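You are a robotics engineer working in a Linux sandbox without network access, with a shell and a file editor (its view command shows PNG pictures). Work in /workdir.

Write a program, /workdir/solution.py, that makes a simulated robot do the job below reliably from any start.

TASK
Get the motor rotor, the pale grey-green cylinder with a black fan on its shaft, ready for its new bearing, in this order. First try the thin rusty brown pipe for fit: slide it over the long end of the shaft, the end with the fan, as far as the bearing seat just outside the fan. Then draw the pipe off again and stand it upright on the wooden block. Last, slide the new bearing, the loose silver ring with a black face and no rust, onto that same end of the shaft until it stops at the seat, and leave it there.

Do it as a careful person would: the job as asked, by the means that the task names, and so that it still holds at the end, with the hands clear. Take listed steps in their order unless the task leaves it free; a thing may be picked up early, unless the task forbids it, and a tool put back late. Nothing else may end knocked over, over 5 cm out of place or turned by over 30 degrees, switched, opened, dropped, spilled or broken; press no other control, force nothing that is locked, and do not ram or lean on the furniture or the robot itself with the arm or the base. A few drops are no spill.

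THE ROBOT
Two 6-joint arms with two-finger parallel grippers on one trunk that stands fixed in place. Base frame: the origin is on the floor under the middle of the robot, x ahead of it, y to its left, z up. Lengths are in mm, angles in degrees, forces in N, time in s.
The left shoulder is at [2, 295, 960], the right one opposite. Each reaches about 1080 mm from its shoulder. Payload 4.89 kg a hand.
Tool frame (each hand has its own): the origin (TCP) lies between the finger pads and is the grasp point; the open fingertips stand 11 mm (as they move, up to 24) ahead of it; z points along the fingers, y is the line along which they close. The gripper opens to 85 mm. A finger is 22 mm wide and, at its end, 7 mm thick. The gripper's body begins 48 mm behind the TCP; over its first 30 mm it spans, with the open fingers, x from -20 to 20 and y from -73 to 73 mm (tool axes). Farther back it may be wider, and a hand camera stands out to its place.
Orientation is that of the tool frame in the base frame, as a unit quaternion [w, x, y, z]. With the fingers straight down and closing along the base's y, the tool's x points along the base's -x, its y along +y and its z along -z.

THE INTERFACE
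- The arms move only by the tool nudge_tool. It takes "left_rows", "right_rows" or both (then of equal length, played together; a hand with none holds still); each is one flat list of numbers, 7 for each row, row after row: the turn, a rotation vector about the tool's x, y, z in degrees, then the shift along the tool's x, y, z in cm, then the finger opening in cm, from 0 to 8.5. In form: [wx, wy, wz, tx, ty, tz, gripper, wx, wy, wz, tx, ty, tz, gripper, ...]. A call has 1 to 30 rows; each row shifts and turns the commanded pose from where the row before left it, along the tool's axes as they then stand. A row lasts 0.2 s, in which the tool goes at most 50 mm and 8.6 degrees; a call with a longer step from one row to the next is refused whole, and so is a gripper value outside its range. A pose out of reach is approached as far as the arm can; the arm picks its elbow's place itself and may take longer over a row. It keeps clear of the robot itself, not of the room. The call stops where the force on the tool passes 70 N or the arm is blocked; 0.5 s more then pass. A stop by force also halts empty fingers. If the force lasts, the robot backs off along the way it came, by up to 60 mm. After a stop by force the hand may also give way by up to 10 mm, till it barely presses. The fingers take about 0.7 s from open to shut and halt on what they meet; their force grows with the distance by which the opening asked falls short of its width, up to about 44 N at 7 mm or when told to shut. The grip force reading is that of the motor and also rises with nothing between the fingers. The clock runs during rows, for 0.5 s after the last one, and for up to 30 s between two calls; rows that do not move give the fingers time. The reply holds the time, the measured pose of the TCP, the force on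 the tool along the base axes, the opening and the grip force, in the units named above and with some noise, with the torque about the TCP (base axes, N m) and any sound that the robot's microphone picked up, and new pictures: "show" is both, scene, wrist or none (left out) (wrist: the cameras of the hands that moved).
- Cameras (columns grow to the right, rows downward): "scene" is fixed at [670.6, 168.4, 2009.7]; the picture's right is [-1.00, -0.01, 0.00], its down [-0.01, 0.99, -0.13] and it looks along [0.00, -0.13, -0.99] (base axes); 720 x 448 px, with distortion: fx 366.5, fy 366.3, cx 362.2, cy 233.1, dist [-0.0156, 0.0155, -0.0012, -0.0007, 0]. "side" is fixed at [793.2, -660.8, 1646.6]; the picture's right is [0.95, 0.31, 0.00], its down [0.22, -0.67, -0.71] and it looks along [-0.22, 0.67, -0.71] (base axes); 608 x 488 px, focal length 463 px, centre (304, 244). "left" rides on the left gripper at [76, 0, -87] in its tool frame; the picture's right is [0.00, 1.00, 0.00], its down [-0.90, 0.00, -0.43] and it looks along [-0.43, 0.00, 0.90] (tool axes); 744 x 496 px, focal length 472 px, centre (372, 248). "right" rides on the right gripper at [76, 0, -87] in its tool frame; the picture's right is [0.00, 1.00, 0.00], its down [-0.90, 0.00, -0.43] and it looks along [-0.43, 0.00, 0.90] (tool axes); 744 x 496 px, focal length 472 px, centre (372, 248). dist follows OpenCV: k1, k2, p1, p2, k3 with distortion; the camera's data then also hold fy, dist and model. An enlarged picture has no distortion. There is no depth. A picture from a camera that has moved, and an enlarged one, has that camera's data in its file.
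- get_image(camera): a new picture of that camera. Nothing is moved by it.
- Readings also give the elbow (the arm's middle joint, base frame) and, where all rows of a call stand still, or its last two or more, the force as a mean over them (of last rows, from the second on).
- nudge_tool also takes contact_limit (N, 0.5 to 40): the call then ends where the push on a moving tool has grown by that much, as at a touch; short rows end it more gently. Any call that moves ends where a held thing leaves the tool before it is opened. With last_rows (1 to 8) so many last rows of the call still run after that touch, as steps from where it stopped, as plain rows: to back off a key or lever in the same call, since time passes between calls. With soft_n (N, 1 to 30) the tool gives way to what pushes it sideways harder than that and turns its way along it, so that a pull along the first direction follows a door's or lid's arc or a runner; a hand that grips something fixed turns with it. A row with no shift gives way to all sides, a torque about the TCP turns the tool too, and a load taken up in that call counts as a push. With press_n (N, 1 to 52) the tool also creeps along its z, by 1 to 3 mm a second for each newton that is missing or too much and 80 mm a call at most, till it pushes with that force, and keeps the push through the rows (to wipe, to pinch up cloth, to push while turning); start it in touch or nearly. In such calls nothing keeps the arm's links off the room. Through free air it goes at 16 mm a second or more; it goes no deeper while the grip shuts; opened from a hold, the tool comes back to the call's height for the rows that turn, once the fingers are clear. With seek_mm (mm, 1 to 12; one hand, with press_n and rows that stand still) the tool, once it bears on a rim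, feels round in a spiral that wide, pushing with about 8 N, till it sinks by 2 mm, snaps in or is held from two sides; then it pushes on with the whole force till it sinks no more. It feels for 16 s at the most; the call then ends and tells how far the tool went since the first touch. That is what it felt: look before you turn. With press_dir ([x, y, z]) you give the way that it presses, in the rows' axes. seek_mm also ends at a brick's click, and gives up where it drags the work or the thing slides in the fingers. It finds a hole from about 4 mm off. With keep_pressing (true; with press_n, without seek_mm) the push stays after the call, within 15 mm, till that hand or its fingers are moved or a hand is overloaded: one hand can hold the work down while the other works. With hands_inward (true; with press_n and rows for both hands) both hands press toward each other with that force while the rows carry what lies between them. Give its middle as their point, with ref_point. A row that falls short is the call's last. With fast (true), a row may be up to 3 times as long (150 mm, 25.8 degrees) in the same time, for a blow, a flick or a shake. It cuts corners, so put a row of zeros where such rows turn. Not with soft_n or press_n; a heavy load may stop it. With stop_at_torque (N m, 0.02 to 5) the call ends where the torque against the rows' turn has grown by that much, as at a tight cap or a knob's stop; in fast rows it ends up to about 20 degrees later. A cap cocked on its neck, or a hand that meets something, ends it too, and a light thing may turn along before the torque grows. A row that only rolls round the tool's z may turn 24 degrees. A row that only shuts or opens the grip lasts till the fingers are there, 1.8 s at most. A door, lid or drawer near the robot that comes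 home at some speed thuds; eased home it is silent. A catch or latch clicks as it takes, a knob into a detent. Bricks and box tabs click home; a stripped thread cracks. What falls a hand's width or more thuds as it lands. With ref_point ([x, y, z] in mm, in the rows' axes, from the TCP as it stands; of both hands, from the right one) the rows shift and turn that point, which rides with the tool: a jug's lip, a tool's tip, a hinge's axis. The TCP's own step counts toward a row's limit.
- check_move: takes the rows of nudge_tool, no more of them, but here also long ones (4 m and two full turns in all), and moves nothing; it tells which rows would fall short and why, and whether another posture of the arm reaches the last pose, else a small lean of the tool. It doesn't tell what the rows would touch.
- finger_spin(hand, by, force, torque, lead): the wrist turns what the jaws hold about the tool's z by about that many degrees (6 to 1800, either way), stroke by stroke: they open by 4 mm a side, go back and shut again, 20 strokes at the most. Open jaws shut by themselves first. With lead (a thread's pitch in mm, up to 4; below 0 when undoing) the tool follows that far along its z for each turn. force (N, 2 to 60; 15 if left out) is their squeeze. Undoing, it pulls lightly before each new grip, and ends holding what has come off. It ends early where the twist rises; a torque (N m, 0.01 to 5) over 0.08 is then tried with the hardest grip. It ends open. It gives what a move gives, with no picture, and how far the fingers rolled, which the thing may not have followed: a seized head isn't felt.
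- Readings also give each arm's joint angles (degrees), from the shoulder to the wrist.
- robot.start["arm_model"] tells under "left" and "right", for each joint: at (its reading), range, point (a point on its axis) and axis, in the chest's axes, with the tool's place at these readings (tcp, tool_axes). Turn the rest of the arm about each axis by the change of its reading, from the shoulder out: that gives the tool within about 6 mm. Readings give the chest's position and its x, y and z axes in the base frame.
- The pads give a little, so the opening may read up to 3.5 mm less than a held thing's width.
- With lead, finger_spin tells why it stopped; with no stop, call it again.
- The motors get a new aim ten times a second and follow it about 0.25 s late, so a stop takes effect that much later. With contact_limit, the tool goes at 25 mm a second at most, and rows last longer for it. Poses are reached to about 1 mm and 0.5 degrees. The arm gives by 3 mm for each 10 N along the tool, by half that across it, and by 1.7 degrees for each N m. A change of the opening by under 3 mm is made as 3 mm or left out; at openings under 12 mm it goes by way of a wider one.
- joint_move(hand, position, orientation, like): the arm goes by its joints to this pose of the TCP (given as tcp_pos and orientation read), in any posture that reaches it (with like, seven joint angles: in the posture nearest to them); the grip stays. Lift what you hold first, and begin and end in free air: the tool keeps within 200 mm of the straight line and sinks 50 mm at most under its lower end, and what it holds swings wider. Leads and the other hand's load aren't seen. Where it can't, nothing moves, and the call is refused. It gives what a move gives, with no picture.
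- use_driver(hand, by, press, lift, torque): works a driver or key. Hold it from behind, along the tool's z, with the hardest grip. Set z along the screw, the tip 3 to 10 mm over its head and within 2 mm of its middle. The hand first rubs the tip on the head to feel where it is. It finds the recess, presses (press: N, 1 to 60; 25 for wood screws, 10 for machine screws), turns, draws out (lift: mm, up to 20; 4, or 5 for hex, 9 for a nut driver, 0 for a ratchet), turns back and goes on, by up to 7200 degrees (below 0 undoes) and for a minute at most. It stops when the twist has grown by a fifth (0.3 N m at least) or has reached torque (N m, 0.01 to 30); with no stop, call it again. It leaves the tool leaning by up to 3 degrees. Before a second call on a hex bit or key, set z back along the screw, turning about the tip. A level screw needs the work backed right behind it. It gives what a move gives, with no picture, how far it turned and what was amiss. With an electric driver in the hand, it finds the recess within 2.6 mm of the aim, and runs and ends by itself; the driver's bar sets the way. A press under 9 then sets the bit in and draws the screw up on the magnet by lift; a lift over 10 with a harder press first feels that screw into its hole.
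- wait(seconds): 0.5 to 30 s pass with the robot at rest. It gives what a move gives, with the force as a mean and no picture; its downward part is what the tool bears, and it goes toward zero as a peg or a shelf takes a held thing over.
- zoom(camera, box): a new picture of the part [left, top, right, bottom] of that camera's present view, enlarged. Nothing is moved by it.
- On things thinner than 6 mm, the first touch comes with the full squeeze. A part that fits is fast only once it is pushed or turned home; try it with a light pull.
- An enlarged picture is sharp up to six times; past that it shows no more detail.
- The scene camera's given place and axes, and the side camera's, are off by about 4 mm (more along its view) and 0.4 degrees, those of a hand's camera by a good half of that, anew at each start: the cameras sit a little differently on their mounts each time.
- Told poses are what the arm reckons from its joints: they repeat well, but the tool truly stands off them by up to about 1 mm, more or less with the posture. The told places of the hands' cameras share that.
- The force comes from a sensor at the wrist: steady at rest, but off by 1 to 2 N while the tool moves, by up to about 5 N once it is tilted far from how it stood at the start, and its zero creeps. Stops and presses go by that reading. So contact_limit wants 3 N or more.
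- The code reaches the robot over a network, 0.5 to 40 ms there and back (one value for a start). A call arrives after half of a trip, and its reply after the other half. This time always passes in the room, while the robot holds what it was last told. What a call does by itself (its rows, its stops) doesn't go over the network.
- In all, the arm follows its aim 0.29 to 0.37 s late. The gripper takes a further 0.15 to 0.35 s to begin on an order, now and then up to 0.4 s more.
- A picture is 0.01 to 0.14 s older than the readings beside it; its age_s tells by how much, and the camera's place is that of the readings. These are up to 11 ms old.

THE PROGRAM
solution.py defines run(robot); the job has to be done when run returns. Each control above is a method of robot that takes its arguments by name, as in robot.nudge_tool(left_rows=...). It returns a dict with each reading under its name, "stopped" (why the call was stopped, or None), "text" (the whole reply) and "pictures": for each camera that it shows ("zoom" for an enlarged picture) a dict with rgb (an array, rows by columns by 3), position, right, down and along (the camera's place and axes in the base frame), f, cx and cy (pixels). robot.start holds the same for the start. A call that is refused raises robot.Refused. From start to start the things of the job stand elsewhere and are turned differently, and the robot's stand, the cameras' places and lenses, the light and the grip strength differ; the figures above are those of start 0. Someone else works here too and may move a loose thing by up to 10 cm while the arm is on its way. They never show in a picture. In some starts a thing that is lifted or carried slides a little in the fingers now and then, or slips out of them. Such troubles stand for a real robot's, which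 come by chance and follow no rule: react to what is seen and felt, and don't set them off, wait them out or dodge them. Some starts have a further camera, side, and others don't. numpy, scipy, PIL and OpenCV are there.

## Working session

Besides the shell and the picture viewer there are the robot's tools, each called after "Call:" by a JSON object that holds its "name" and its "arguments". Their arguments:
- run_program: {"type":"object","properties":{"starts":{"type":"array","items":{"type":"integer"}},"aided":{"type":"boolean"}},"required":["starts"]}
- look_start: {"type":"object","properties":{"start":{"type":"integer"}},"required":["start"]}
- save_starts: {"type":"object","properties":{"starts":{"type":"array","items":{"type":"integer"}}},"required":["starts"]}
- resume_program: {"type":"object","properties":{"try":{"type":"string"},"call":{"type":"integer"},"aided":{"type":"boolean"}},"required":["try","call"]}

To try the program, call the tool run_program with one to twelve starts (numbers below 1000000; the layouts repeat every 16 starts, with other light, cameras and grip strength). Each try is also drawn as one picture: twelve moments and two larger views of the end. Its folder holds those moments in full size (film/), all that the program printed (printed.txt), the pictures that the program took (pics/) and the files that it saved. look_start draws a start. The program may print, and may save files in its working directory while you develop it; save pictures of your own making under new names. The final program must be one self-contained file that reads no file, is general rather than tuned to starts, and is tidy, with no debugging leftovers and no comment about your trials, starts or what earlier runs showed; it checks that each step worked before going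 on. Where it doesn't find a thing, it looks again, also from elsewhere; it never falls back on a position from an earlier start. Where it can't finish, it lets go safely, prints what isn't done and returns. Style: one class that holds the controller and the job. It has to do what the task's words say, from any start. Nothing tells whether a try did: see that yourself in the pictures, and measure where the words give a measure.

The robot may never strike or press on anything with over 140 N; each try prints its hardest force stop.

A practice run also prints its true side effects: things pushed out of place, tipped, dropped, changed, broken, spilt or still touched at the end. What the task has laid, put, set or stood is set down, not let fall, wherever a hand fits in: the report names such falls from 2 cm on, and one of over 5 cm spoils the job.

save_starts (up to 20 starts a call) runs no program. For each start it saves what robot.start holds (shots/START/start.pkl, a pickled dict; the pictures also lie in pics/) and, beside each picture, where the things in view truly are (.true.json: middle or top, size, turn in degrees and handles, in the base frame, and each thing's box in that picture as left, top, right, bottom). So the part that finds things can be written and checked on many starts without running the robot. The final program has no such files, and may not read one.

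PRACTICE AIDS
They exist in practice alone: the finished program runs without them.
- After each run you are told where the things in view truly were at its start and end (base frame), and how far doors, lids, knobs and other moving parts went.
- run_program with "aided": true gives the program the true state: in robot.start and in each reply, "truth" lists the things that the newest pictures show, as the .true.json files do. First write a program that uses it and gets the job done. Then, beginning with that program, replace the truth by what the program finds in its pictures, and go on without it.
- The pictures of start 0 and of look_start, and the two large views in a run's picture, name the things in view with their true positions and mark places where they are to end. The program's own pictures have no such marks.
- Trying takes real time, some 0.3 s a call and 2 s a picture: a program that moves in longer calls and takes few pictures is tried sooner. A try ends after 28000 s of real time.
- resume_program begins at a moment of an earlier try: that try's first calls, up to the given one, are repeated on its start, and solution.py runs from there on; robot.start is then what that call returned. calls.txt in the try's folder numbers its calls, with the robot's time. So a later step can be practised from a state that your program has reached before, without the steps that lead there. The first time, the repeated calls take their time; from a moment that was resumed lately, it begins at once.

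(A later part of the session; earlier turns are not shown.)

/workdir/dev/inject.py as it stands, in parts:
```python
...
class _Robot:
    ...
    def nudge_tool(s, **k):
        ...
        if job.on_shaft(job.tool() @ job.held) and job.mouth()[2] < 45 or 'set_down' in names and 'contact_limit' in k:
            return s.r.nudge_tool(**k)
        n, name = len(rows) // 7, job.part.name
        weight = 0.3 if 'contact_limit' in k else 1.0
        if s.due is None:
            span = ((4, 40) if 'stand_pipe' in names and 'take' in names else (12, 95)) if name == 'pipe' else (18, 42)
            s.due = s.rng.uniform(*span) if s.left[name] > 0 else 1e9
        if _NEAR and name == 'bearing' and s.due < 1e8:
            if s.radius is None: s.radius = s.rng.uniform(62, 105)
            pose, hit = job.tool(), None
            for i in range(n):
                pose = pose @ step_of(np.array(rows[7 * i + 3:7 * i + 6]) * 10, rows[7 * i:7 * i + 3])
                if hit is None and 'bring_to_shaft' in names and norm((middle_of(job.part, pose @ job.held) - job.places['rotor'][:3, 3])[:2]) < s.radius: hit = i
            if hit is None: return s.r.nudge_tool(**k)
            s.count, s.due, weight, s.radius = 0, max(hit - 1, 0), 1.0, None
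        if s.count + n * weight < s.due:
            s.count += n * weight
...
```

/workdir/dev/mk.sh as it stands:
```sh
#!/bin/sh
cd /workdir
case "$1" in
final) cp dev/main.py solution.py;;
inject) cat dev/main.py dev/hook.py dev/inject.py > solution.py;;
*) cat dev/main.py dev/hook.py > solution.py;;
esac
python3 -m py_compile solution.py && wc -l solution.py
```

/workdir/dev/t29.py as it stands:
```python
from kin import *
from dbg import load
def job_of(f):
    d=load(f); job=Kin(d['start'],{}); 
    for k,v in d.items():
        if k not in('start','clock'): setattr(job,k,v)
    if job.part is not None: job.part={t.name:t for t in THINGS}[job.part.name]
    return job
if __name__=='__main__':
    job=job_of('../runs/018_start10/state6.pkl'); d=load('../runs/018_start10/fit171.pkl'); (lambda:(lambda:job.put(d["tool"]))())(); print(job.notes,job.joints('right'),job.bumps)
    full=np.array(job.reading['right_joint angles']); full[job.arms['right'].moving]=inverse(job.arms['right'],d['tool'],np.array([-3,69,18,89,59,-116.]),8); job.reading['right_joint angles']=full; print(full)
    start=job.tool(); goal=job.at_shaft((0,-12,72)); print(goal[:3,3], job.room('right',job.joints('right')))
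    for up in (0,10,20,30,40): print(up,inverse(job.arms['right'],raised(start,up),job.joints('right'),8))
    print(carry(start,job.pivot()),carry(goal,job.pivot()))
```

Call:
{"name": "run_program", "arguments": {"starts": [47,48,49,50], "aided": true}}

```text
start 47: the program ran to its end; ended at 482 s after 215 calls; force stops 0; side effects: none; picture: runs/033_start47/film.png
truly, at the start (base frame, mm): steel drift pipe middle [696.0, -67.0, 873.0], turned 0.0 degrees; front bearing seat top [840.0, -185.0, 922.0], turned -90.0 degrees; hardwood block top [740.0, -300.0, 898.0], turned -90.0 degrees; new bearing middle [896.0, 281.0, 866.0], turned -46.0 degrees
truly, at the end (base frame, mm): steel drift pipe middle [732.0, -302.0, 965.0], turned 114.0 degrees; front bearing seat top [840.0, -185.0, 922.0], turned -90.0 degrees; hardwood block top [740.0, -300.0, 898.0], turned -90.0 degrees; new bearing middle [840.0, -191.0, 923.0], turned -176.0 degrees
truly, parts that move: upper puller jaw turns from -6 (shut) to 28 (open) degrees: 21 at the start, 21 to 21 on the way, 21 at the end; front puller jaw turns from -6 (shut) to 28 (open) degrees: -0.3 at the start, -0.3 to -0.3 on the way, -0.3 at the end; puller spindle slides from -60 (shut) to 2 (open) mm: 0 at the start, 0 to 0 on the way, 0 at the end; new bearing inner race turns from 0 (shut) to 360 (open) degrees: 0 at the start, 0 to 0.9 on the way, 0.9 at the end; puller screw turns from -14400 (shut) to 480 (open) degrees: -0 at the start, -0 to -0 on the way, -0 at the end; shaft seal box lid turns from 0 (shut) to 150 (open) degrees: -0 at the start, -0 to -0 on the way, -0 at the end; repair kit box lid turns from 0 (shut) to 150 (open) degrees: -0 at the start,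 -0 to -0 on the way, -0 at the end; bearing box lid turns from 0 (shut) to 150 (open) degrees: -0 at the start, -0 to -0 on the way, -0 at the end
Done: surveying the bench.
Done: trying the pipe on the shaft.
Done: standing the pipe on the block.
Setback: the bearing is not seen where it should be.
INJECT bearing follow<follow<travel row 8/23 at [-88.  -6.  83.] up 1.00 width 0.0
Setback: the bearing has left the fingers.
LIES bearing [-104.   13.    6.] tilt 0 yaw -65.0
INJECT bearing follow<follow<travel row 0/16 at [-89.   2.  60.] up 1.00 width 0.0
Setback: the bearing has left the fingers.
LIES bearing [-107.   14.    6.] tilt 0 yaw -60.0
INJECT bearing follow<follow<travel row 5/17 at [-62. -30.  83.] up 1.00 width 0.0
Setback: the bearing has left the fingers.
LIES bearing [-80. -10.   6.] tilt 0 yaw -74.0
Done: sliding the bearing to its seat.
Done: seeing that the pipe still stands.

start 48: the program ran to its end; ended at 483 s after 221 calls; force stops 0; side effects: none; picture: runs/033_start48/film.png
truly, at the start (base frame, mm): steel drift pipe middle [696.0, -67.0, 873.0], turned 0.0 degrees; front bearing seat top [840.0, -185.0, 922.0], turned -90.0 degrees; hardwood block top [740.0, -300.0, 898.0], turned -90.0 degrees; new bearing middle [799.0, 443.0, 866.0], turned -59.0 degrees
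truly, at the end (base frame, mm): steel drift pipe middle [731.0, -301.0, 965.0], turned 113.0 degrees; front bearing seat top [840.0, -185.0, 922.0], turned -90.0 degrees; hardwood block top [740.0, -300.0, 898.0], turned -90.0 degrees; new bearing middle [840.0, -192.0, 922.0], turned -163.0 degrees
truly, parts that move: upper puller jaw turns from -6 (shut) to 28 (open) degrees: 21 at the start, 21 to 21 on the way, 21 at the end; front puller jaw turns from -6 (shut) to 28 (open) degrees: -0.3 at the start, -0.3 to -0.3 on the way, -0.3 at the end; puller spindle slides from -60 (shut) to 2 (open) mm: 0 at the start, 0 to 0 on the way, 0 at the end; puller screw turns from -14400 (shut) to 480 (open) degrees: -0 at the start, -0 to -0 on the way, -0 at the end; rear puller jaw turns from -6 (shut) to 28 (open) degrees: -0 at the start, -0 to -0 on the way, -0 at the end; new bearing inner race turns from 0 (shut) to 360 (open) degrees: 0 at the start, -1 to 0 on the way, -1 at the end; shaft seal box lid turns from 0 (shut) to 150 (open) degrees: -0 at the start, -0 to -0 on the way, -0 at the end
Done: surveying the bench.
Done: trying the pipe on the shaft.
Done: standing the pipe on the block.
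INJECT bearing follow<follow<travel row 12/26 at [-79.   3.  96.] up 1.00 width 0.0
Setback: the bearing has left the fingers.
LIES bearing [-85.  21.   6.] tilt 0 yaw -59.0
INJECT bearing follow<follow<travel row 6/30 at [-74.  11.  85.] up 0.87 width 0.0
Setback: the bearing has left the fingers.
LIES bearing [-78.  10.   6.] tilt 0 yaw -42.0
INJECT bearing follow<follow<travel row 0/30 at [-77.  10.  82.] up 1.00 width 0.0
Setback: the bearing has left the fingers.
LIES bearing [-80.  -1.   6.] tilt 0 yaw -37.0
Done: sliding the bearing to its seat.
Done: seeing that the pipe still stands.

start 49: the program ran to its end; ended at 630 s after 277 calls; force stops 0; side effects: none; picture: runs/033_start49/film.png
truly, at the start (base frame, mm): steel drift pipe middle [646.0, -67.0, 873.0], turned 0.0 degrees; front bearing seat top [790.0, -185.0, 922.0], turned -90.0 degrees; hardwood block top [690.0, -300.0, 898.0], turned -90.0 degrees; new bearing middle [896.0, 423.0, 866.0], turned 111.0 degrees; hardwood block middle [690.0, -300.0, 879.0], turned -90.0 degrees
truly, at the end (base frame, mm): steel drift pipe middle [680.0, -300.0, 965.0], turned -139.0 degrees; front bearing seat top [790.0, -185.0, 922.0], turned -90.0 degrees; hardwood block top [690.0, -300.0, 898.0], turned -90.0 degrees; new bearing middle [790.0, -191.0, 923.0], turned -11.0 degrees
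truly, parts that move: upper puller jaw turns from -6 (shut) to 28 (open) degrees: 21 at the start, 21 to 21 on the way, 21 at the end; front puller jaw turns from -6 (shut) to 28 (open) degrees: -0.3 at the start, -0.3 to -0.3 on the way, -0.3 at the end; puller spindle slides from -60 (shut) to 2 (open) mm: 0 at the start, 0 to 0 on the way, 0 at the end; puller screw turns from -14400 (shut) to 480 (open) degrees: -0 at the start, -0 to -0 on the way, -0 at the end; new bearing inner race turns from 0 (shut) to 360 (open) degrees: 0 at the start, 0 to 1 on the way, 1 at the end; shaft seal box lid turns from 0 (shut) to 150 (open) degrees: -0 at the start, -0 to -0 on the way, -0 at the end; repair kit box lid turns from 0 (shut) to 150 (open) degrees: -0 at the start, -0 to -0 on the way, -0 at the end; bearing box lid turns from 0 (shut) to 150 (open) degrees: -0 at the start, -0 to -0 on the way, -0 at the end
Done: surveying the bench.
Setback: the pipe has left the fingers.
DRAGGED drag_pipe pipe True [-49.  62.  -1.]
LIES pipe [-110.  115.   13.] tilt 89 yaw 10.0
Done: trying the pipe on the shaft.
Done: standing the pipe on the block.
Setback: the bearing has left the fingers.
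INJECT bearing follow<follow<travel row 11/26 at [-81.  10.  94.] up 1.00 width 0.0
Setback: the bearing has left the fingers.
LIES bearing [-89.  36.   6.] tilt 0 yaw 84.0
INJECT bearing follow<follow<travel row 2/14 at [-67.  13. 103.] up 1.00 width 0.0
Setback: the bearing has left the fingers.
LIES bearing [-86.  33.   6.] tilt 0 yaw 81.0
INJECT bearing follow<follow<travel row 2/30 at [-81.  26. 101.] up 0.99 width 0.0
Setback: the bearing has left the fingers.
LIES bearing [-85.  31.   6.] tilt 0 yaw 87.0
Done: sliding the bearing to its seat.
Done: seeing that the pipe still stands.

start 50: the program ran to its end; ended at 582 s after 259 calls; force stops 0; side effects: none; picture: runs/033_start50/film.png
truly, at the start (base frame, mm): steel drift pipe middle [646.0, -67.0, 873.0], turned 0.0 degrees; front bearing seat top [790.0, -185.0, 922.0], turned -90.0 degrees; hardwood block top [690.0, -300.0, 898.0], turned -90.0 degrees; new bearing middle [754.0, 488.0, 866.0], turned 88.0 degrees; hardwood block middle [690.0, -300.0, 879.0], turned -90.0 degrees; motor rotor middle [790.0, -95.0, 907.0], turned -90.0 degrees
truly, at the end (base frame, mm): steel drift pipe middle [681.0, -302.0, 965.0], turned 114.0 degrees; front bearing seat top [790.0, -185.0, 922.0], turned -90.0 degrees; hardwood block top [690.0, -300.0, 898.0], turned -90.0 degrees; new bearing middle [790.0, -192.0, 922.0], turned 4.0 degrees
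truly, parts that move: upper puller jaw turns from -6 (shut) to 28 (open) degrees: 21 at the start, 21 to 21 on the way, 21 at the end; front puller jaw turns from -6 (shut) to 28 (open) degrees: -0.3 at the start, -0.3 to -0.3 on the way, -0.3 at the end; puller screw turns from -14400 (shut) to 480 (open) degrees: -0 at the start, -0 to -0 on the way, -0 at the end; puller spindle slides from -60 (shut) to 2 (open) mm: 0 at the start, 0 to 0 on the way, 0 at the end; rear puller jaw turns from -6 (shut) to 28 (open) degrees: -0 at the start, -0 to -0 on the way, -0 at the end; new bearing inner race turns from 0 (shut) to 360 (open) degrees: 0 at the start, -0.2 to 0.5 on the way, 0.5 at the end; shaft seal box lid turns from 0 (shut) to 150 (open) degrees: -0 at the start, -0 to -0 on the way, -0 at the end; repair kit box lid turns from 0 (shut) to 150 (open) degrees: -0 at the start, -0 to -0 on the way, -0 at the end
Done: surveying the bench.
Done: trying the pipe on the shaft.
Done: standing the pipe on the block.
Setback: the bearing is not seen where it should be.
INJECT bearing follow<follow<travel row 9/26 at [-86.  31.  90.] up 1.00 width 0.0
Setback: the bearing has left the fingers.
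LIES bearing [-93.  51.   6.] tilt 0 yaw 92.0
INJECT bearing follow<follow<travel row 3/17 at [-73.  10.  97.] up 1.00 width 0.0
Setback: the bearing has left the fingers.
LIES bearing [-95.  43.   6.] tilt 0 yaw 91.0
INJECT bearing follow<follow<travel row 1/16 at [-85.  29.  92.] up 1.00 width 0.0
Setback: the bearing has left the fingers.
LIES bearing [-99.  31.   6.] tilt 0 yaw 95.0
Setback: the bearing has left the fingers.
Setback: the bearing has left the fingers.
Done: sliding the bearing to its seat.
Done: seeing that the pipe still stands.
```

```bash
cd /workdir/dev; wc -l main.py ../solution.py; grep -n "slight tilt" main.py; cat t33.py; cat wedge.py; grep -l "DRAGGED" ../runs/*/printed.txt | head -30
```

```text
  1300 main.py
  1431 ../solution.py
  2731 total
835:        A slight tilt counts against a pose, being likelier an error of the fit than a prop under the thing.
from t29 import *
import time
for f in ['019_start22/state9','019_start23/state9','019_start24/state9','019_start25/state12','019_start30/state12']:
    job=job_of(f'../runs/{f}.pkl'); job.part=None; job.bumps=[]
    seat=job.places['rotor'][:3,3]; place=job.places.pop('bearing'); t=time.time()
    plan=job.rake_for(place,['right','left'])
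    print(f,(middle_of(BEARING,place)-seat),place[:3,2],'seat',seat, plan and (plan[0],plan[1][:3,2].round(2).tolist(),plan[1][:3,0].round(2).tolist(),plan[2]),'%.0fs'%(time.time()-t))


# ---- test prelude: pushes the pipe against the rotor before the job
_LIMITS.update(setbacks=9, looks=48)
_rake = RotorJob.rake
def rake(self, part, hands):
    print('RAKE from', (middle_of(part, self.places[part.name]) - self.places['rotor'][:3, 3] * [1, 1, 0] - [0, 0, 860]).round(1)); return _rake(self, part, hands)
RotorJob.rake = rake
_drag = RotorJob.drag_pipe
def drag_pipe(self, hands):
    a = (middle_of(PIPE, self.places['pipe']) - self.places['rotor'][:3, 3] * [1, 1, 0] - [0, 0, 860]).round(1); ok = _drag(self, hands)
    if ok: print('PINCH at', a)
    return ok
RotorJob.drag_pipe = drag_pipe
def run(robot):
    job = RotorJob(robot); job.survey(); job.find(BLOCK); job.find(ROTOR); p = middle_of(PIPE, job.find(PIPE))
    job.use('right'); job.opening['right'] = 0.0
    tool = pose_of((p[0] - 35, p[1] + 10, job.bench + 31)) @ DOWNWARD @ step_of(turn=(0, -12, 0))
    tool = min((tool, pose_of(tool[:3, 3]) @ DOWNWARD @ step_of(turn=(0, 12, 0))), key=lambda t: -t[0, 2])
    job.travel(raised(tool, 70)); job.feel(tool, 4.0); job.feel(pose_of((150, 0, 0)) @ tool, 3.0, 4.0)
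    job.feel(pose_of((-15, 0, 0)) @ job.tool(), 3.0, 10.0); job.back_away(); job.park(); del job.places['pipe']
    if job.attempt(job.try_pipe): print('Done: pipe tried')
    job.attempt(job.stand_pipe); job.withdraw()
../runs/017_start0/printed.txt
../runs/017_start8/printed.txt
../runs/018_start1/printed.txt
../runs/018_start4/printed.txt
../runs/018_start9/printed.txt
../runs/019_start17/printed.txt
../runs/019_start18/printed.txt
../runs/019_start20/printed.txt
../runs/019_start21/printed.txt
../runs/019_start23/printed.txt
../runs/019_start24/printed.txt
../runs/019_start25/printed.txt
../runs/019_start26/printed.txt
../runs/019_start29/printed.txt
../runs/019_start30/printed.txt
../runs/021_start34/printed.txt
../runs/021_start40/printed.txt
../runs/033_start49/printed.txt
```

```bash
cd /workdir; grep -B2 -A1 "DRAGGED" runs/0[12]*/printed.txt | grep -i -A2 "LIES bearing" | head -60; cat dev/t43.py
```

```text
runs/017_start0/printed.txt-LIES bearing [  5. -35.   6.] tilt 0 yaw -78.0
runs/017_start0/printed.txt:DRAGGED [50.  4.  0.]
runs/017_start0/printed.txt-Setback: there is no free way for the hand.
--
runs/019_start17/printed.txt-LIES bearing [  7. -62.   6.] tilt 0 yaw 70.0
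runs/019_start17/printed.txt:DRAGGED [-23. -12.  -1.]
runs/019_start17/printed.txt-INJECT bearing follow<follow<travel row 0/16 at [ 10. -66. 115.] up 0.98 width 0.0
--
runs/019_start18/printed.txt-LIES bearing [  3. -31.   6.] tilt 0 yaw 53.0
runs/019_start18/printed.txt:DRAGGED [52.  1. -0.]
runs/019_start18/printed.txt-INJECT bearing follow<follow<travel row 0/16 at [ 11. -66. 115.] up 0.98 width 0.0
--
runs/019_start20/printed.txt-LIES bearing [  1. -56.   6.] tilt 0 yaw 53.0
runs/019_start20/printed.txt:DRAGGED [-12. -21.   1.]
runs/019_start20/printed.txt:DRAGGED [25.  0.  4.]
--
runs/019_start20/printed.txt-LIES bearing [ 13. -64.   6.] tilt 0 yaw -158.0
runs/019_start20/printed.txt:DRAGGED [-22. -12.   2.]
runs/019_start20/printed.txt-Done: sliding the bearing to its seat.
--
runs/019_start21/printed.txt-LIES bearing [ -2. -60.   6.] tilt 180 yaw -137.0
runs/019_start21/printed.txt:DRAGGED [  1. -27.   3.]
runs/019_start21/printed.txt:DRAGGED [ 23. -13.   3.]
--
runs/019_start21/printed.txt-LIES bearing [ -0. -63.   6.] tilt 0 yaw -73.0
runs/019_start21/printed.txt:DRAGGED [25. -1.  0.]
runs/019_start21/printed.txt-Done: sliding the bearing to its seat.
--
runs/019_start25/printed.txt-LIES bearing [ 13. -57.   6.] tilt 180 yaw 109.0
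runs/019_start25/printed.txt:DRAGGED [-7. -4.  1.]
runs/019_start25/printed.txt:DRAGGED [21. 12.  1.]
--
runs/019_start25/printed.txt-LIES bearing [ 47. -68.  20.] tilt 90 yaw -161.0
runs/019_start25/printed.txt-OFF bearing [-5. -1. -3.]
runs/019_start25/printed.txt:DRAGGED [4. 3. 1.]
--
runs/019_start26/printed.txt-LIES bearing [ 18. -58.   6.] tilt 0 yaw -122.0
runs/019_start26/printed.txt:DRAGGED [-22. -11.  -0.]
runs/019_start26/printed.txt-INJECT bearing follow<follow<travel row 18/30 at [  0. -70. 108.] up 0.86 width 0.0
--
runs/019_start26/printed.txt-LIES bearing [ 34. -37.   6.] tilt 0 yaw -31.0
runs/019_start26/printed.txt:DRAGGED [21. 15.  1.]
runs/019_start26/printed.txt-Done: sliding the bearing to its seat.
--
runs/019_start29/printed.txt-LIES bearing [ 12. -81.  20.] tilt 90 yaw -156.0
runs/019_start29/printed.txt:DRAGGED [-0.  0.  1.]
runs/019_start29/printed.txt:DRAGGED [-2.  1.  1.]
--
runs/019_start29/printed.txt-LIES bearing [ 13. -66.   6.] tilt 180 yaw 109.0
runs/019_start29/printed.txt:DRAGGED [-22. -14.   1.]
runs/019_start29/printed.txt-Done: sliding the bearing to its seat.
--
runs/021_start34/printed.txt-LIES bearing [-57. -34.   6.] tilt 0 yaw 72.0
runs/021_start34/printed.txt:DRAGGED True [-25.  43.   0.]
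runs/021_start34/printed.txt-LIES bearing [-78.   0.   6.] tilt 0 yaw 57.0
--
runs/021_start40/printed.txt-Setback: the bearing has left the fingers.
runs/021_start40/printed.txt-LIES bearing [50. 12. 20.] tilt 90 yaw 9.0
runs/021_start40/printed.txt:DRAGGED True [  0. -80.   0.]
runs/021_start40/printed.txt-LIES bearing [ 51. -12.   6.] tilt 180 yaw 85.0
# coverage: pipe fallen anywhere along its way, between block, shaft and fan
from kin import *
import time
seed=int(sys.argv[1]); rng=np.random.default_rng(seed); N=int(sys.argv[2]); part=PIPE
def gap(world,pose):
    b=np.array([[0,0,z,12] for z in np.linspace(3,132,44)]); c=carry(pose,b[:,:3]); return min((gap_to(t,world[t.name],c)-b[:,3]).min() for t in (ROTOR,BLOCK))
bad=0; k=0; t0=time.time()
while k<N and time.time()-t0<430:
    n=rng.integers(16); w=world_of(n); seat=w['rotor'][:3,3]*[1,1,0]+[0,0,860]
    x,y,yaw=rng.uniform(-90,30),rng.uniform(-90,40),rng.choice([rng.uniform(-100,-30),rng.uniform(-180,180)])
    f=step_of(seat+[x,y,0],(0,0,yaw)); w['pipe']=f@PIPE.rests[0]
    if k==0 and seed==1: n=14; w=world_of(14); seat=w['rotor'][:3,3]*[1,1,0]+[0,0,860]; w['pipe']=pickle.load(open('/tmp/p318.pkl','rb'))[97]
    if seed==0:
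        n,x,y,yaw=((13,-12,-14,-161),(10,-51,-20,-72),(5,-40,-56,-76),(6,-16,0,13),(0,-40,-31,103),(6,25,-22,4),(0,17,-62,-3),(11,-56,-13,-66),(4,-46,-35,-73))[k]; w=world_of(n); seat=w['rotor'][:3,3]*[1,1,0]+[0,0,860]; w['pipe']=step_of(seat+[x,y,0],(0,0,yaw))@PIPE.rests[0]
    elif gap(w,w['pipe'])<-0.5: continue
    k+=1; job=Kin(start_of(n),w); job.survey(); job.find(BLOCK); job.find(ROTOR); used=[]
    def grasp(s,p,h,g,place):
        used.append(h[0]+str([i for i,x in enumerate(p.grips+p.pinches) if x is g][0])+'@%d,%d'%tuple((middle_of(p,place)-seat)[:2])); RotorJob.grasp(s,p,h,g,place)
    def rake(s,p,hands):
        a=s.places['pipe']; ok=RotorJob.rake(s,p,hands); used.append('roll'+s.hand[0] if ok else 'noroll')
        s.world['pipe']=pose_of(0.45*(s.places['pipe']-a)[:3,3])@a; return ok
    Kin.rake=rake; Kin.grasp=grasp; t=time.time()
    for attempt in range(3):
        try: job.find(part); job.take(part); job.bring_to_shaft(); r='ok'; break
        except RuntimeError as e: r=str(e)
    bad+=r!='ok'
    if r!='ok' or job.notes or len(used)>3 or k==1: print(n,'%.0f %.0f yaw %.0f'%(x,y,yaw),used,r,job.notes[:1],'%.0fs'%(time.time()-t),flush=True)
print('bad',bad,'of',k)
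```

```bash
cd /workdir/dev; sed -i 's/s.rng.uniform(62, 105)/s.rng.uniform(60, 70)/; s/^_DROPS = .*/_DROPS = dict(pipe=0, bearing=2); _NEAR = True/' inject.py; ./mk.sh inject
```

```text
1431 solution.py
```

Call:
{"name": "run_program", "arguments": {"starts": [51,52,53,54], "aided": true}}

```text
start 51: the program ran to its end; ended at 522 s after 255 calls; force stops 0; side effects: none; picture: runs/034_start51/film.png
truly, at the start (base frame, mm): steel drift pipe middle [696.0, -67.0, 873.0], turned 0.0 degrees; front bearing seat top [840.0, -185.0, 922.0], turned -90.0 degrees; hardwood block top [740.0, -300.0, 898.0], turned -90.0 degrees; new bearing middle [926.0, 313.0, 866.0], turned -89.0 degrees
truly, at the end (base frame, mm): steel drift pipe middle [731.0, -301.0, 965.0], turned 114.0 degrees; front bearing seat top [840.0, -185.0, 922.0], turned -90.0 degrees; hardwood block top [740.0, -300.0, 898.0], turned -90.0 degrees; new bearing middle [840.0, -191.0, 923.0], turned 127.0 degrees
truly, parts that move: upper puller jaw turns from -6 (shut) to 28 (open) degrees: 21 at the start, 21 to 21 on the way, 21 at the end; front puller jaw turns from -6 (shut) to 28 (open) degrees: -0.3 at the start, -0.3 to -0.3 on the way, -0.3 at the end; new bearing inner race turns from 0 (shut) to 360 (open) degrees: 0 at the start, 0 to 4.9 on the way, 3.3 at the end; repair kit box lid turns from 0 (shut) to 150 (open) degrees: -0 at the start, -0 to -0 on the way, -0 at the end; bearing box lid turns from 0 (shut) to 150 (open) degrees: -0 at the start, -0 to -0 on the way, -0 at the end; shaft seal box lid turns from 0 (shut) to 150 (open) degrees: -0 at the start, -0 to -0 on the way, -0 at the end; puller spindle slides from -60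 (shut) to 2 (open) mm: 0 at the start, 0 to 0 on the way, 0 at the end; puller screw turns from -14400 (shut) to 480 (open) degrees: -0 at the start, -0 to -0 on the way, -0 at the end
Done: surveying the bench.
Done: trying the pipe on the shaft.
Done: standing the pipe on the block.
Setback: the bearing has left the fingers.
Setback: the bearing has left the fingers.
INJECT bearing follow<follow<travel row 23/30 at [-41.  48. 140.] up 1.00 width 0.0
Setback: the bearing has left the fingers.
LIES bearing [-74.  74.   6.] tilt 180 yaw -17.0
INJECT bearing follow<follow<travel row 7/22 at [-47.  30. 130.] up 1.00 width 0.0
Setback: the bearing has left the fingers.
LIES bearing [-89.  52.   6.] tilt 0 yaw 177.0
Done: sliding the bearing to its seat.
Done: seeing that the pipe still stands.

start 52: the program ran to its end; ended at 647 s after 275 calls; force stops 0; side effects: none; picture: runs/034_start52/film.png
truly, at the start (base frame, mm): steel drift pipe middle [696.0, -117.0, 873.0], turned 0.0 degrees; front bearing seat top [840.0, -235.0, 922.0], turned -90.0 degrees; hardwood block top [740.0, -350.0, 898.0], turned -90.0 degrees; new bearing middle [671.0, 242.0, 866.0], turned 107.0 degrees
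truly, at the end (base frame, mm): steel drift pipe middle [730.0, -351.0, 965.0], turned -36.0 degrees; front bearing seat top [840.0, -235.0, 922.0], turned -90.0 degrees; hardwood block top [740.0, -350.0, 898.0], turned -90.0 degrees; new bearing middle [840.0, -241.0, 923.0], turned 156.0 degrees
truly, parts that move: puller screw turns from -14400 (shut) to 480 (open) degrees: -0 at the start, -0 to -0 on the way, -0 at the end; upper puller jaw turns from -6 (shut) to 28 (open) degrees: 21 at the start, 21 to 21 on the way, 21 at the end; front puller jaw turns from -6 (shut) to 28 (open) degrees: -0.3 at the start, -0.3 to -0.3 on the way, -0.3 at the end; new bearing inner race turns from 0 (shut) to 360 (open) degrees: 0 at the start, 0 to 9.2 on the way, 8.3 at the end; puller spindle slides from -60 (shut) to 2 (open) mm: 0 at the start, 0 to 0 on the way, 0 at the end
Done: surveying the bench.
Done: trying the pipe on the shaft.
Done: standing the pipe on the block.
Setback: the fingers did not get round the bearing.
INJECT bearing follow<follow<travel row 17/26 at [-47. -40. 104.] up 1.00 width 0.0
Setback: the bearing has left the fingers.
LIES bearing [-63. -24.   6.] tilt 0 yaw 61.0
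DRAGGED rake bearing True [-19.  46.   0.]
LIES bearing [-82.  14.   6.] tilt 0 yaw 48.0
INJECT bearing follow<follow<travel row 12/30 at [-62.  -7.  81.] up 0.67 width 0.0
Setback: the bearing has left the fingers.
LIES bearing [-59. -43.   6.] tilt 0 yaw 116.0
DRAGGED rake bearing True [-12.  49.   0.]
LIES bearing [-69.  -2.   6.] tilt 0 yaw 119.0
Done: sliding the bearing to its seat.
Done: seeing that the pipe still stands.

start 53: the program ran to its end; ended at 466 s after 195 calls; force stops 0; side effects: none; picture: runs/034_start53/film.png
truly, at the start (base frame, mm): steel drift pipe middle [746.0, -17.0, 873.0], turned 0.0 degrees; front bearing seat top [890.0, -135.0, 922.0], turned -90.0 degrees; hardwood block top [790.0, -250.0, 898.0], turned -90.0 degrees; new bearing middle [785.0, 459.0, 866.0], turned -164.0 degrees
truly, at the end (base frame, mm): steel drift pipe middle [781.0, -251.0, 965.0], turned -22.0 degrees; front bearing seat top [890.0, -135.0, 922.0], turned -90.0 degrees; hardwood block top [790.0, -250.0, 898.0], turned -90.0 degrees; new bearing middle [890.0, -142.0, 922.0], turned 159.0 degrees
truly, parts that move: upper puller jaw turns from -6 (shut) to 28 (open) degrees: 21 at the start, 21 to 21 on the way, 21 at the end; front puller jaw turns from -6 (shut) to 28 (open) degrees: -0.3 at the start, -0.3 to -0.3 on the way, -0.3 at the end; puller screw turns from -14400 (shut) to 480 (open) degrees: -0 at the start, -0 to -0 on the way, -0 at the end; puller spindle slides from -60 (shut) to 2 (open) mm: 0 at the start, 0 to 0 on the way, 0 at the end; new bearing inner race turns from 0 (shut) to 360 (open) degrees: 0 at the start, -1.6 to 22.2 on the way, 22.2 at the end
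Done: surveying the bench.
Done: trying the pipe on the shaft.
Done: standing the pipe on the block.
INJECT bearing follow<follow<travel row 17/24 at [-41. -49. 106.] up 1.00 width 0.0
Setback: the bearing has left the fingers.
LIES bearing [-64. -25.   6.] tilt 0 yaw -167.0
DRAGGED rake bearing True [-15.  20.   0.]
LIES bearing [-74. -10.   6.] tilt 0 yaw -176.0
INJECT bearing follow<follow<travel row 1/13 at [-60. -19.  79.] up 1.00 width 0.0
Setback: the bearing has left the fingers.
LIES bearing [-74. -10.   6.] tilt 0 yaw -178.0
Done: sliding the bearing to its seat.
Done: seeing that the pipe still stands.

start 54: the program ran to its end; ended at 584 s after 259 calls; force stops 0; side effects: none; picture: runs/034_start54/film.png
truly, at the start (base frame, mm): steel drift pipe middle [696.0, -117.0, 873.0], turned 0.0 degrees; front bearing seat top [840.0, -235.0, 922.0], turned -90.0 degrees; hardwood block top [740.0, -350.0, 898.0], turned -90.0 degrees; new bearing middle [735.0, 225.0, 866.0], turned 4.0 degrees; hardwood block middle [740.0, -350.0, 879.0], turned -90.0 degrees
truly, at the end (base frame, mm): steel drift pipe middle [732.0, -351.0, 965.0], turned 144.0 degrees; front bearing seat top [840.0, -235.0, 922.0], turned -90.0 degrees; hardwood block top [740.0, -350.0, 898.0], turned -90.0 degrees; new bearing middle [840.0, -241.0, 923.0], turned -23.0 degrees
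truly, parts that move: upper puller jaw turns from -6 (shut) to 28 (open) degrees: 21 at the start, 21 to 21 on the way, 21 at the end; front puller jaw turns from -6 (shut) to 28 (open) degrees: -0.3 at the start, -0.3 to -0.3 on the way, -0.3 at the end; puller spindle slides from -60 (shut) to 2 (open) mm: 0 at the start, 0 to 0 on the way, 0 at the end; new bearing inner race turns from 0 (shut) to 360 (open) degrees: 0 at the start, 0 to 5.8 on the way, 5.7 at the end; puller screw turns from -14400 (shut) to 480 (open) degrees: -0 at the start, -0 to -0 on the way, -0 at the end; repair kit box lid turns from 0 (shut) to 150 (open) degrees: -0 at the start, -0 to -0 on the way, -0 at the end; bearing box lid turns from 0 (shut) to 150 (open) degrees: -0 at the start, -0 to -0 on the way, -0 at the end
Done: surveying the bench.
Setback: the pipe has left the fingers.
Done: trying the pipe on the shaft.
Done: standing the pipe on the block.
Setback: the bearing has left the fingers.
INJECT bearing follow<follow<travel row 17/26 at [-48. -39. 106.] up 1.00 width 0.0
Setback: the bearing has left the fingers.
LIES bearing [-64. -23.   6.] tilt 0 yaw 10.0
DRAGGED rake bearing True [-6. 24.  0.]
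LIES bearing [-67.  -6.   6.] tilt 0 yaw 7.0
INJECT bearing follow<follow<travel row 15/26 at [-64. -23. 102.] up 1.00 width 0.0
Setback: the bearing has left the fingers.
LIES bearing [-80.  -8.   6.] tilt 0 yaw 13.0
Done: sliding the bearing to its seat.
Done: seeing that the pipe still stands.
```

```bash
cd /workdir/dev; cp main.py main_v10.py; cat main.py hook.py wedge.py > ../solution.py; python3 -m py_compile ../solution.py && wc -l ../solution.py; cat ../runs/028_start*/printed.txt
```

```text
1385 ../solution.py
RAKE from [-36.9 132.2   9. ]
PINCH at [-48.  127.7  14. ]
PINCH at [-69.6 118.6  12.7]
Setback: the pipe has left the fingers.
PINCH at [-60.6  61.   11.3]
Done: pipe tried
RAKE from [-37.8 130.3  10.6]
RAKE from [-38.2 127.3  11.3]
PINCH at [-42.1 125.2  15.6]
Done: pipe tried
RAKE from [-36.6 126.   11.7]
RAKE from [-43.  124.4  16.5]
RAKE from [-51.8 122.5  17.8]
RAKE from [-55.3 123.7  16.7]
PINCH at [-61.3 124.3  12.1]
Done: pipe tried
RAKE from [-36.8 132.3  12.1]
PINCH at [-45.7 131.5  12.2]
Done: pipe tried
```

Call:
{"name": "run_program", "arguments": {"starts": [0,10,13], "aided": true}}

```text
start 0: the program ran to its end; ended at 503 s after 200 calls; force stops 0; side effects: none; picture: runs/035_start0/film.png
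truly, at the start (base frame, mm): steel drift pipe middle [696.0, -67.0, 873.0], turned 0.0 degrees; front bearing seat top [840.0, -185.0, 922.0], turned -90.0 degrees; hardwood block top [740.0, -300.0, 898.0], turned -90.0 degrees; new bearing middle [799.0, 443.0, 866.0], turned -59.0 degrees
truly, at the end (base frame, mm): steel drift pipe middle [734.0, -303.0, 965.0], turned 149.0 degrees; front bearing seat top [840.0, -185.0, 922.0], turned -90.0 degrees; hardwood block top [740.0, -300.0, 898.0], turned -90.0 degrees; new bearing middle [799.0, 443.0, 866.0], turned -59.0 degrees
truly, parts that move: upper puller jaw turns from -6 (shut) to 28 (open) degrees: 21 at the start, 21 to 21 on the way, 21 at the end; front puller jaw turns from -6 (shut) to 28 (open) degrees: -0.3 at the start, -0.3 to -0.3 on the way, -0.3 at the end; puller spindle slides from -60 (shut) to 2 (open) mm: 0 at the start, 0 to 0 on the way, 0 at the end; puller screw turns from -14400 (shut) to 480 (open) degrees: -0 at the start, -0 to -0 on the way, -0 at the end; new bearing inner race turns from 0 (shut) to 360 (open) degrees: 0 at the start, 0 to 0 on the way, 0 at the end; bearing box lid turns from 0 (shut) to 150 (open) degrees: -0 at the start, -0 to -0 on the way, -0 at the end; rear puller jaw turns from -6 (shut) to 28 (open) degrees: -0 at the start, -0 to -0 on the way, -0 at the end
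RAKE from [-36.6 128.4  11. ]
PINCH at [-52.5 126.   13.8]
Setback: the pipe has left the fingers.
PINCH at [-66.3 129.5  11.4]
Setback: the pipe is not seen where it should be.
Done: pipe tried

start 10: the program ran to its end; ended at 341 s after 127 calls; force stops 0; side effects: none; picture: runs/035_start10/film.png
truly, at the start (base frame, mm): steel drift pipe middle [696.0, -17.0, 873.0], turned 0.0 degrees; front bearing seat top [840.0, -135.0, 922.0], turned -90.0 degrees; hardwood block top [740.0, -250.0, 898.0], turned -90.0 degrees; new bearing middle [702.0, 365.0, 866.0], turned -58.0 degrees; new bearing inner race middle [702.0, 365.0, 866.0], turned to 0.0 degrees (shut 0.0, open 360.0)
truly, at the end (base frame, mm): steel drift pipe middle [731.0, -251.0, 965.0], turned 69.0 degrees; front bearing seat top [840.0, -135.0, 922.0], turned -90.0 degrees; hardwood block top [740.0, -250.0, 898.0], turned -90.0 degrees; new bearing middle [702.0, 365.0, 866.0], turned -58.0 degrees
truly, parts that move: new bearing inner race turns from 0 (shut) to 360 (open) degrees: 0 at the start, 0 to 0 on the way, 0 at the end; upper puller jaw turns from -6 (shut) to 28 (open) degrees: 21 at the start, 21 to 21 on the way, 21 at the end; front puller jaw turns from -6 (shut) to 28 (open) degrees: -0.3 at the start, -0.3 to -0.3 on the way, -0.3 at the end; puller spindle slides from -60 (shut) to 2 (open) mm: 0 at the start, 0 to 0 on the way, 0 at the end; bearing box lid turns from 0 (shut) to 150 (open) degrees: -0 at the start, -0 to -0 on the way, -0 at the end; ratchet lever turns from -25 (shut) to 25 (open) degrees: -25 at the start, -25 to -25 on the way, -25 at the end
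RAKE from [-38.7 132.6  12.3]
PINCH at [-46.8 131.6  12.9]
Done: pipe tried

start 13: the program ran to its end; ended at 404 s after 139 calls; force stops 0; side effects: none; picture: runs/035_start13/film.png
truly, at the start (base frame, mm): steel drift pipe middle [696.0, -67.0, 873.0], turned 0.0 degrees; front bearing seat top [840.0, -185.0, 922.0], turned -90.0 degrees; hardwood block top [740.0, -300.0, 898.0], turned -90.0 degrees; new bearing middle [784.0, 430.0, 866.0], turned -27.0 degrees
truly, at the end (base frame, mm): steel drift pipe middle [731.0, -301.0, 965.0], turned 86.0 degrees; front bearing seat top [840.0, -185.0, 922.0], turned -90.0 degrees; hardwood block top [740.0, -300.0, 898.0], turned -90.0 degrees; new bearing middle [784.0, 430.0, 866.0], turned -27.0 degrees
truly, parts that move: upper puller jaw turns from -6 (shut) to 28 (open) degrees: 21 at the start, 21 to 21 on the way, 21 at the end; front puller jaw turns from -6 (shut) to 28 (open) degrees: -0.3 at the start, -0.3 to -0.3 on the way, -0.3 at the end; puller spindle slides from -60 (shut) to 2 (open) mm: 0 at the start, 0 to 0 on the way, 0 at the end; puller screw turns from -14400 (shut) to 480 (open) degrees: -0 at the start, -0 to -0 on the way, -0 at the end; new bearing inner race turns from 0 (shut) to 360 (open) degrees: 0 at the start, 0 to 0 on the way, 0 at the end
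RAKE from [-37.9 128.3  11.4]
RAKE from [-48.  127.7  11.4]
PINCH at [-54.  126.8  12.1]
Done: pipe tried
```

```bash
cd /workdir; dev/mk.sh final; cmp solution.py dev/main_v10.py && echo same; awk 'length>120' solution.py; grep -nE "open\(|pickle|truth|import " solution.py; python3 -m pyflakes solution.py 2>&1 | head
```

```text
1300 solution.py
same
9:from itertools import product
10:from types import SimpleNamespace
12:import cv2
13:import numpy as np
14:from numpy.linalg import inv, norm
15:from scipy.spatial.distance import cdist
16:from scipy.spatial.transform import Rotation
python3.13: No module named pyflakes
```

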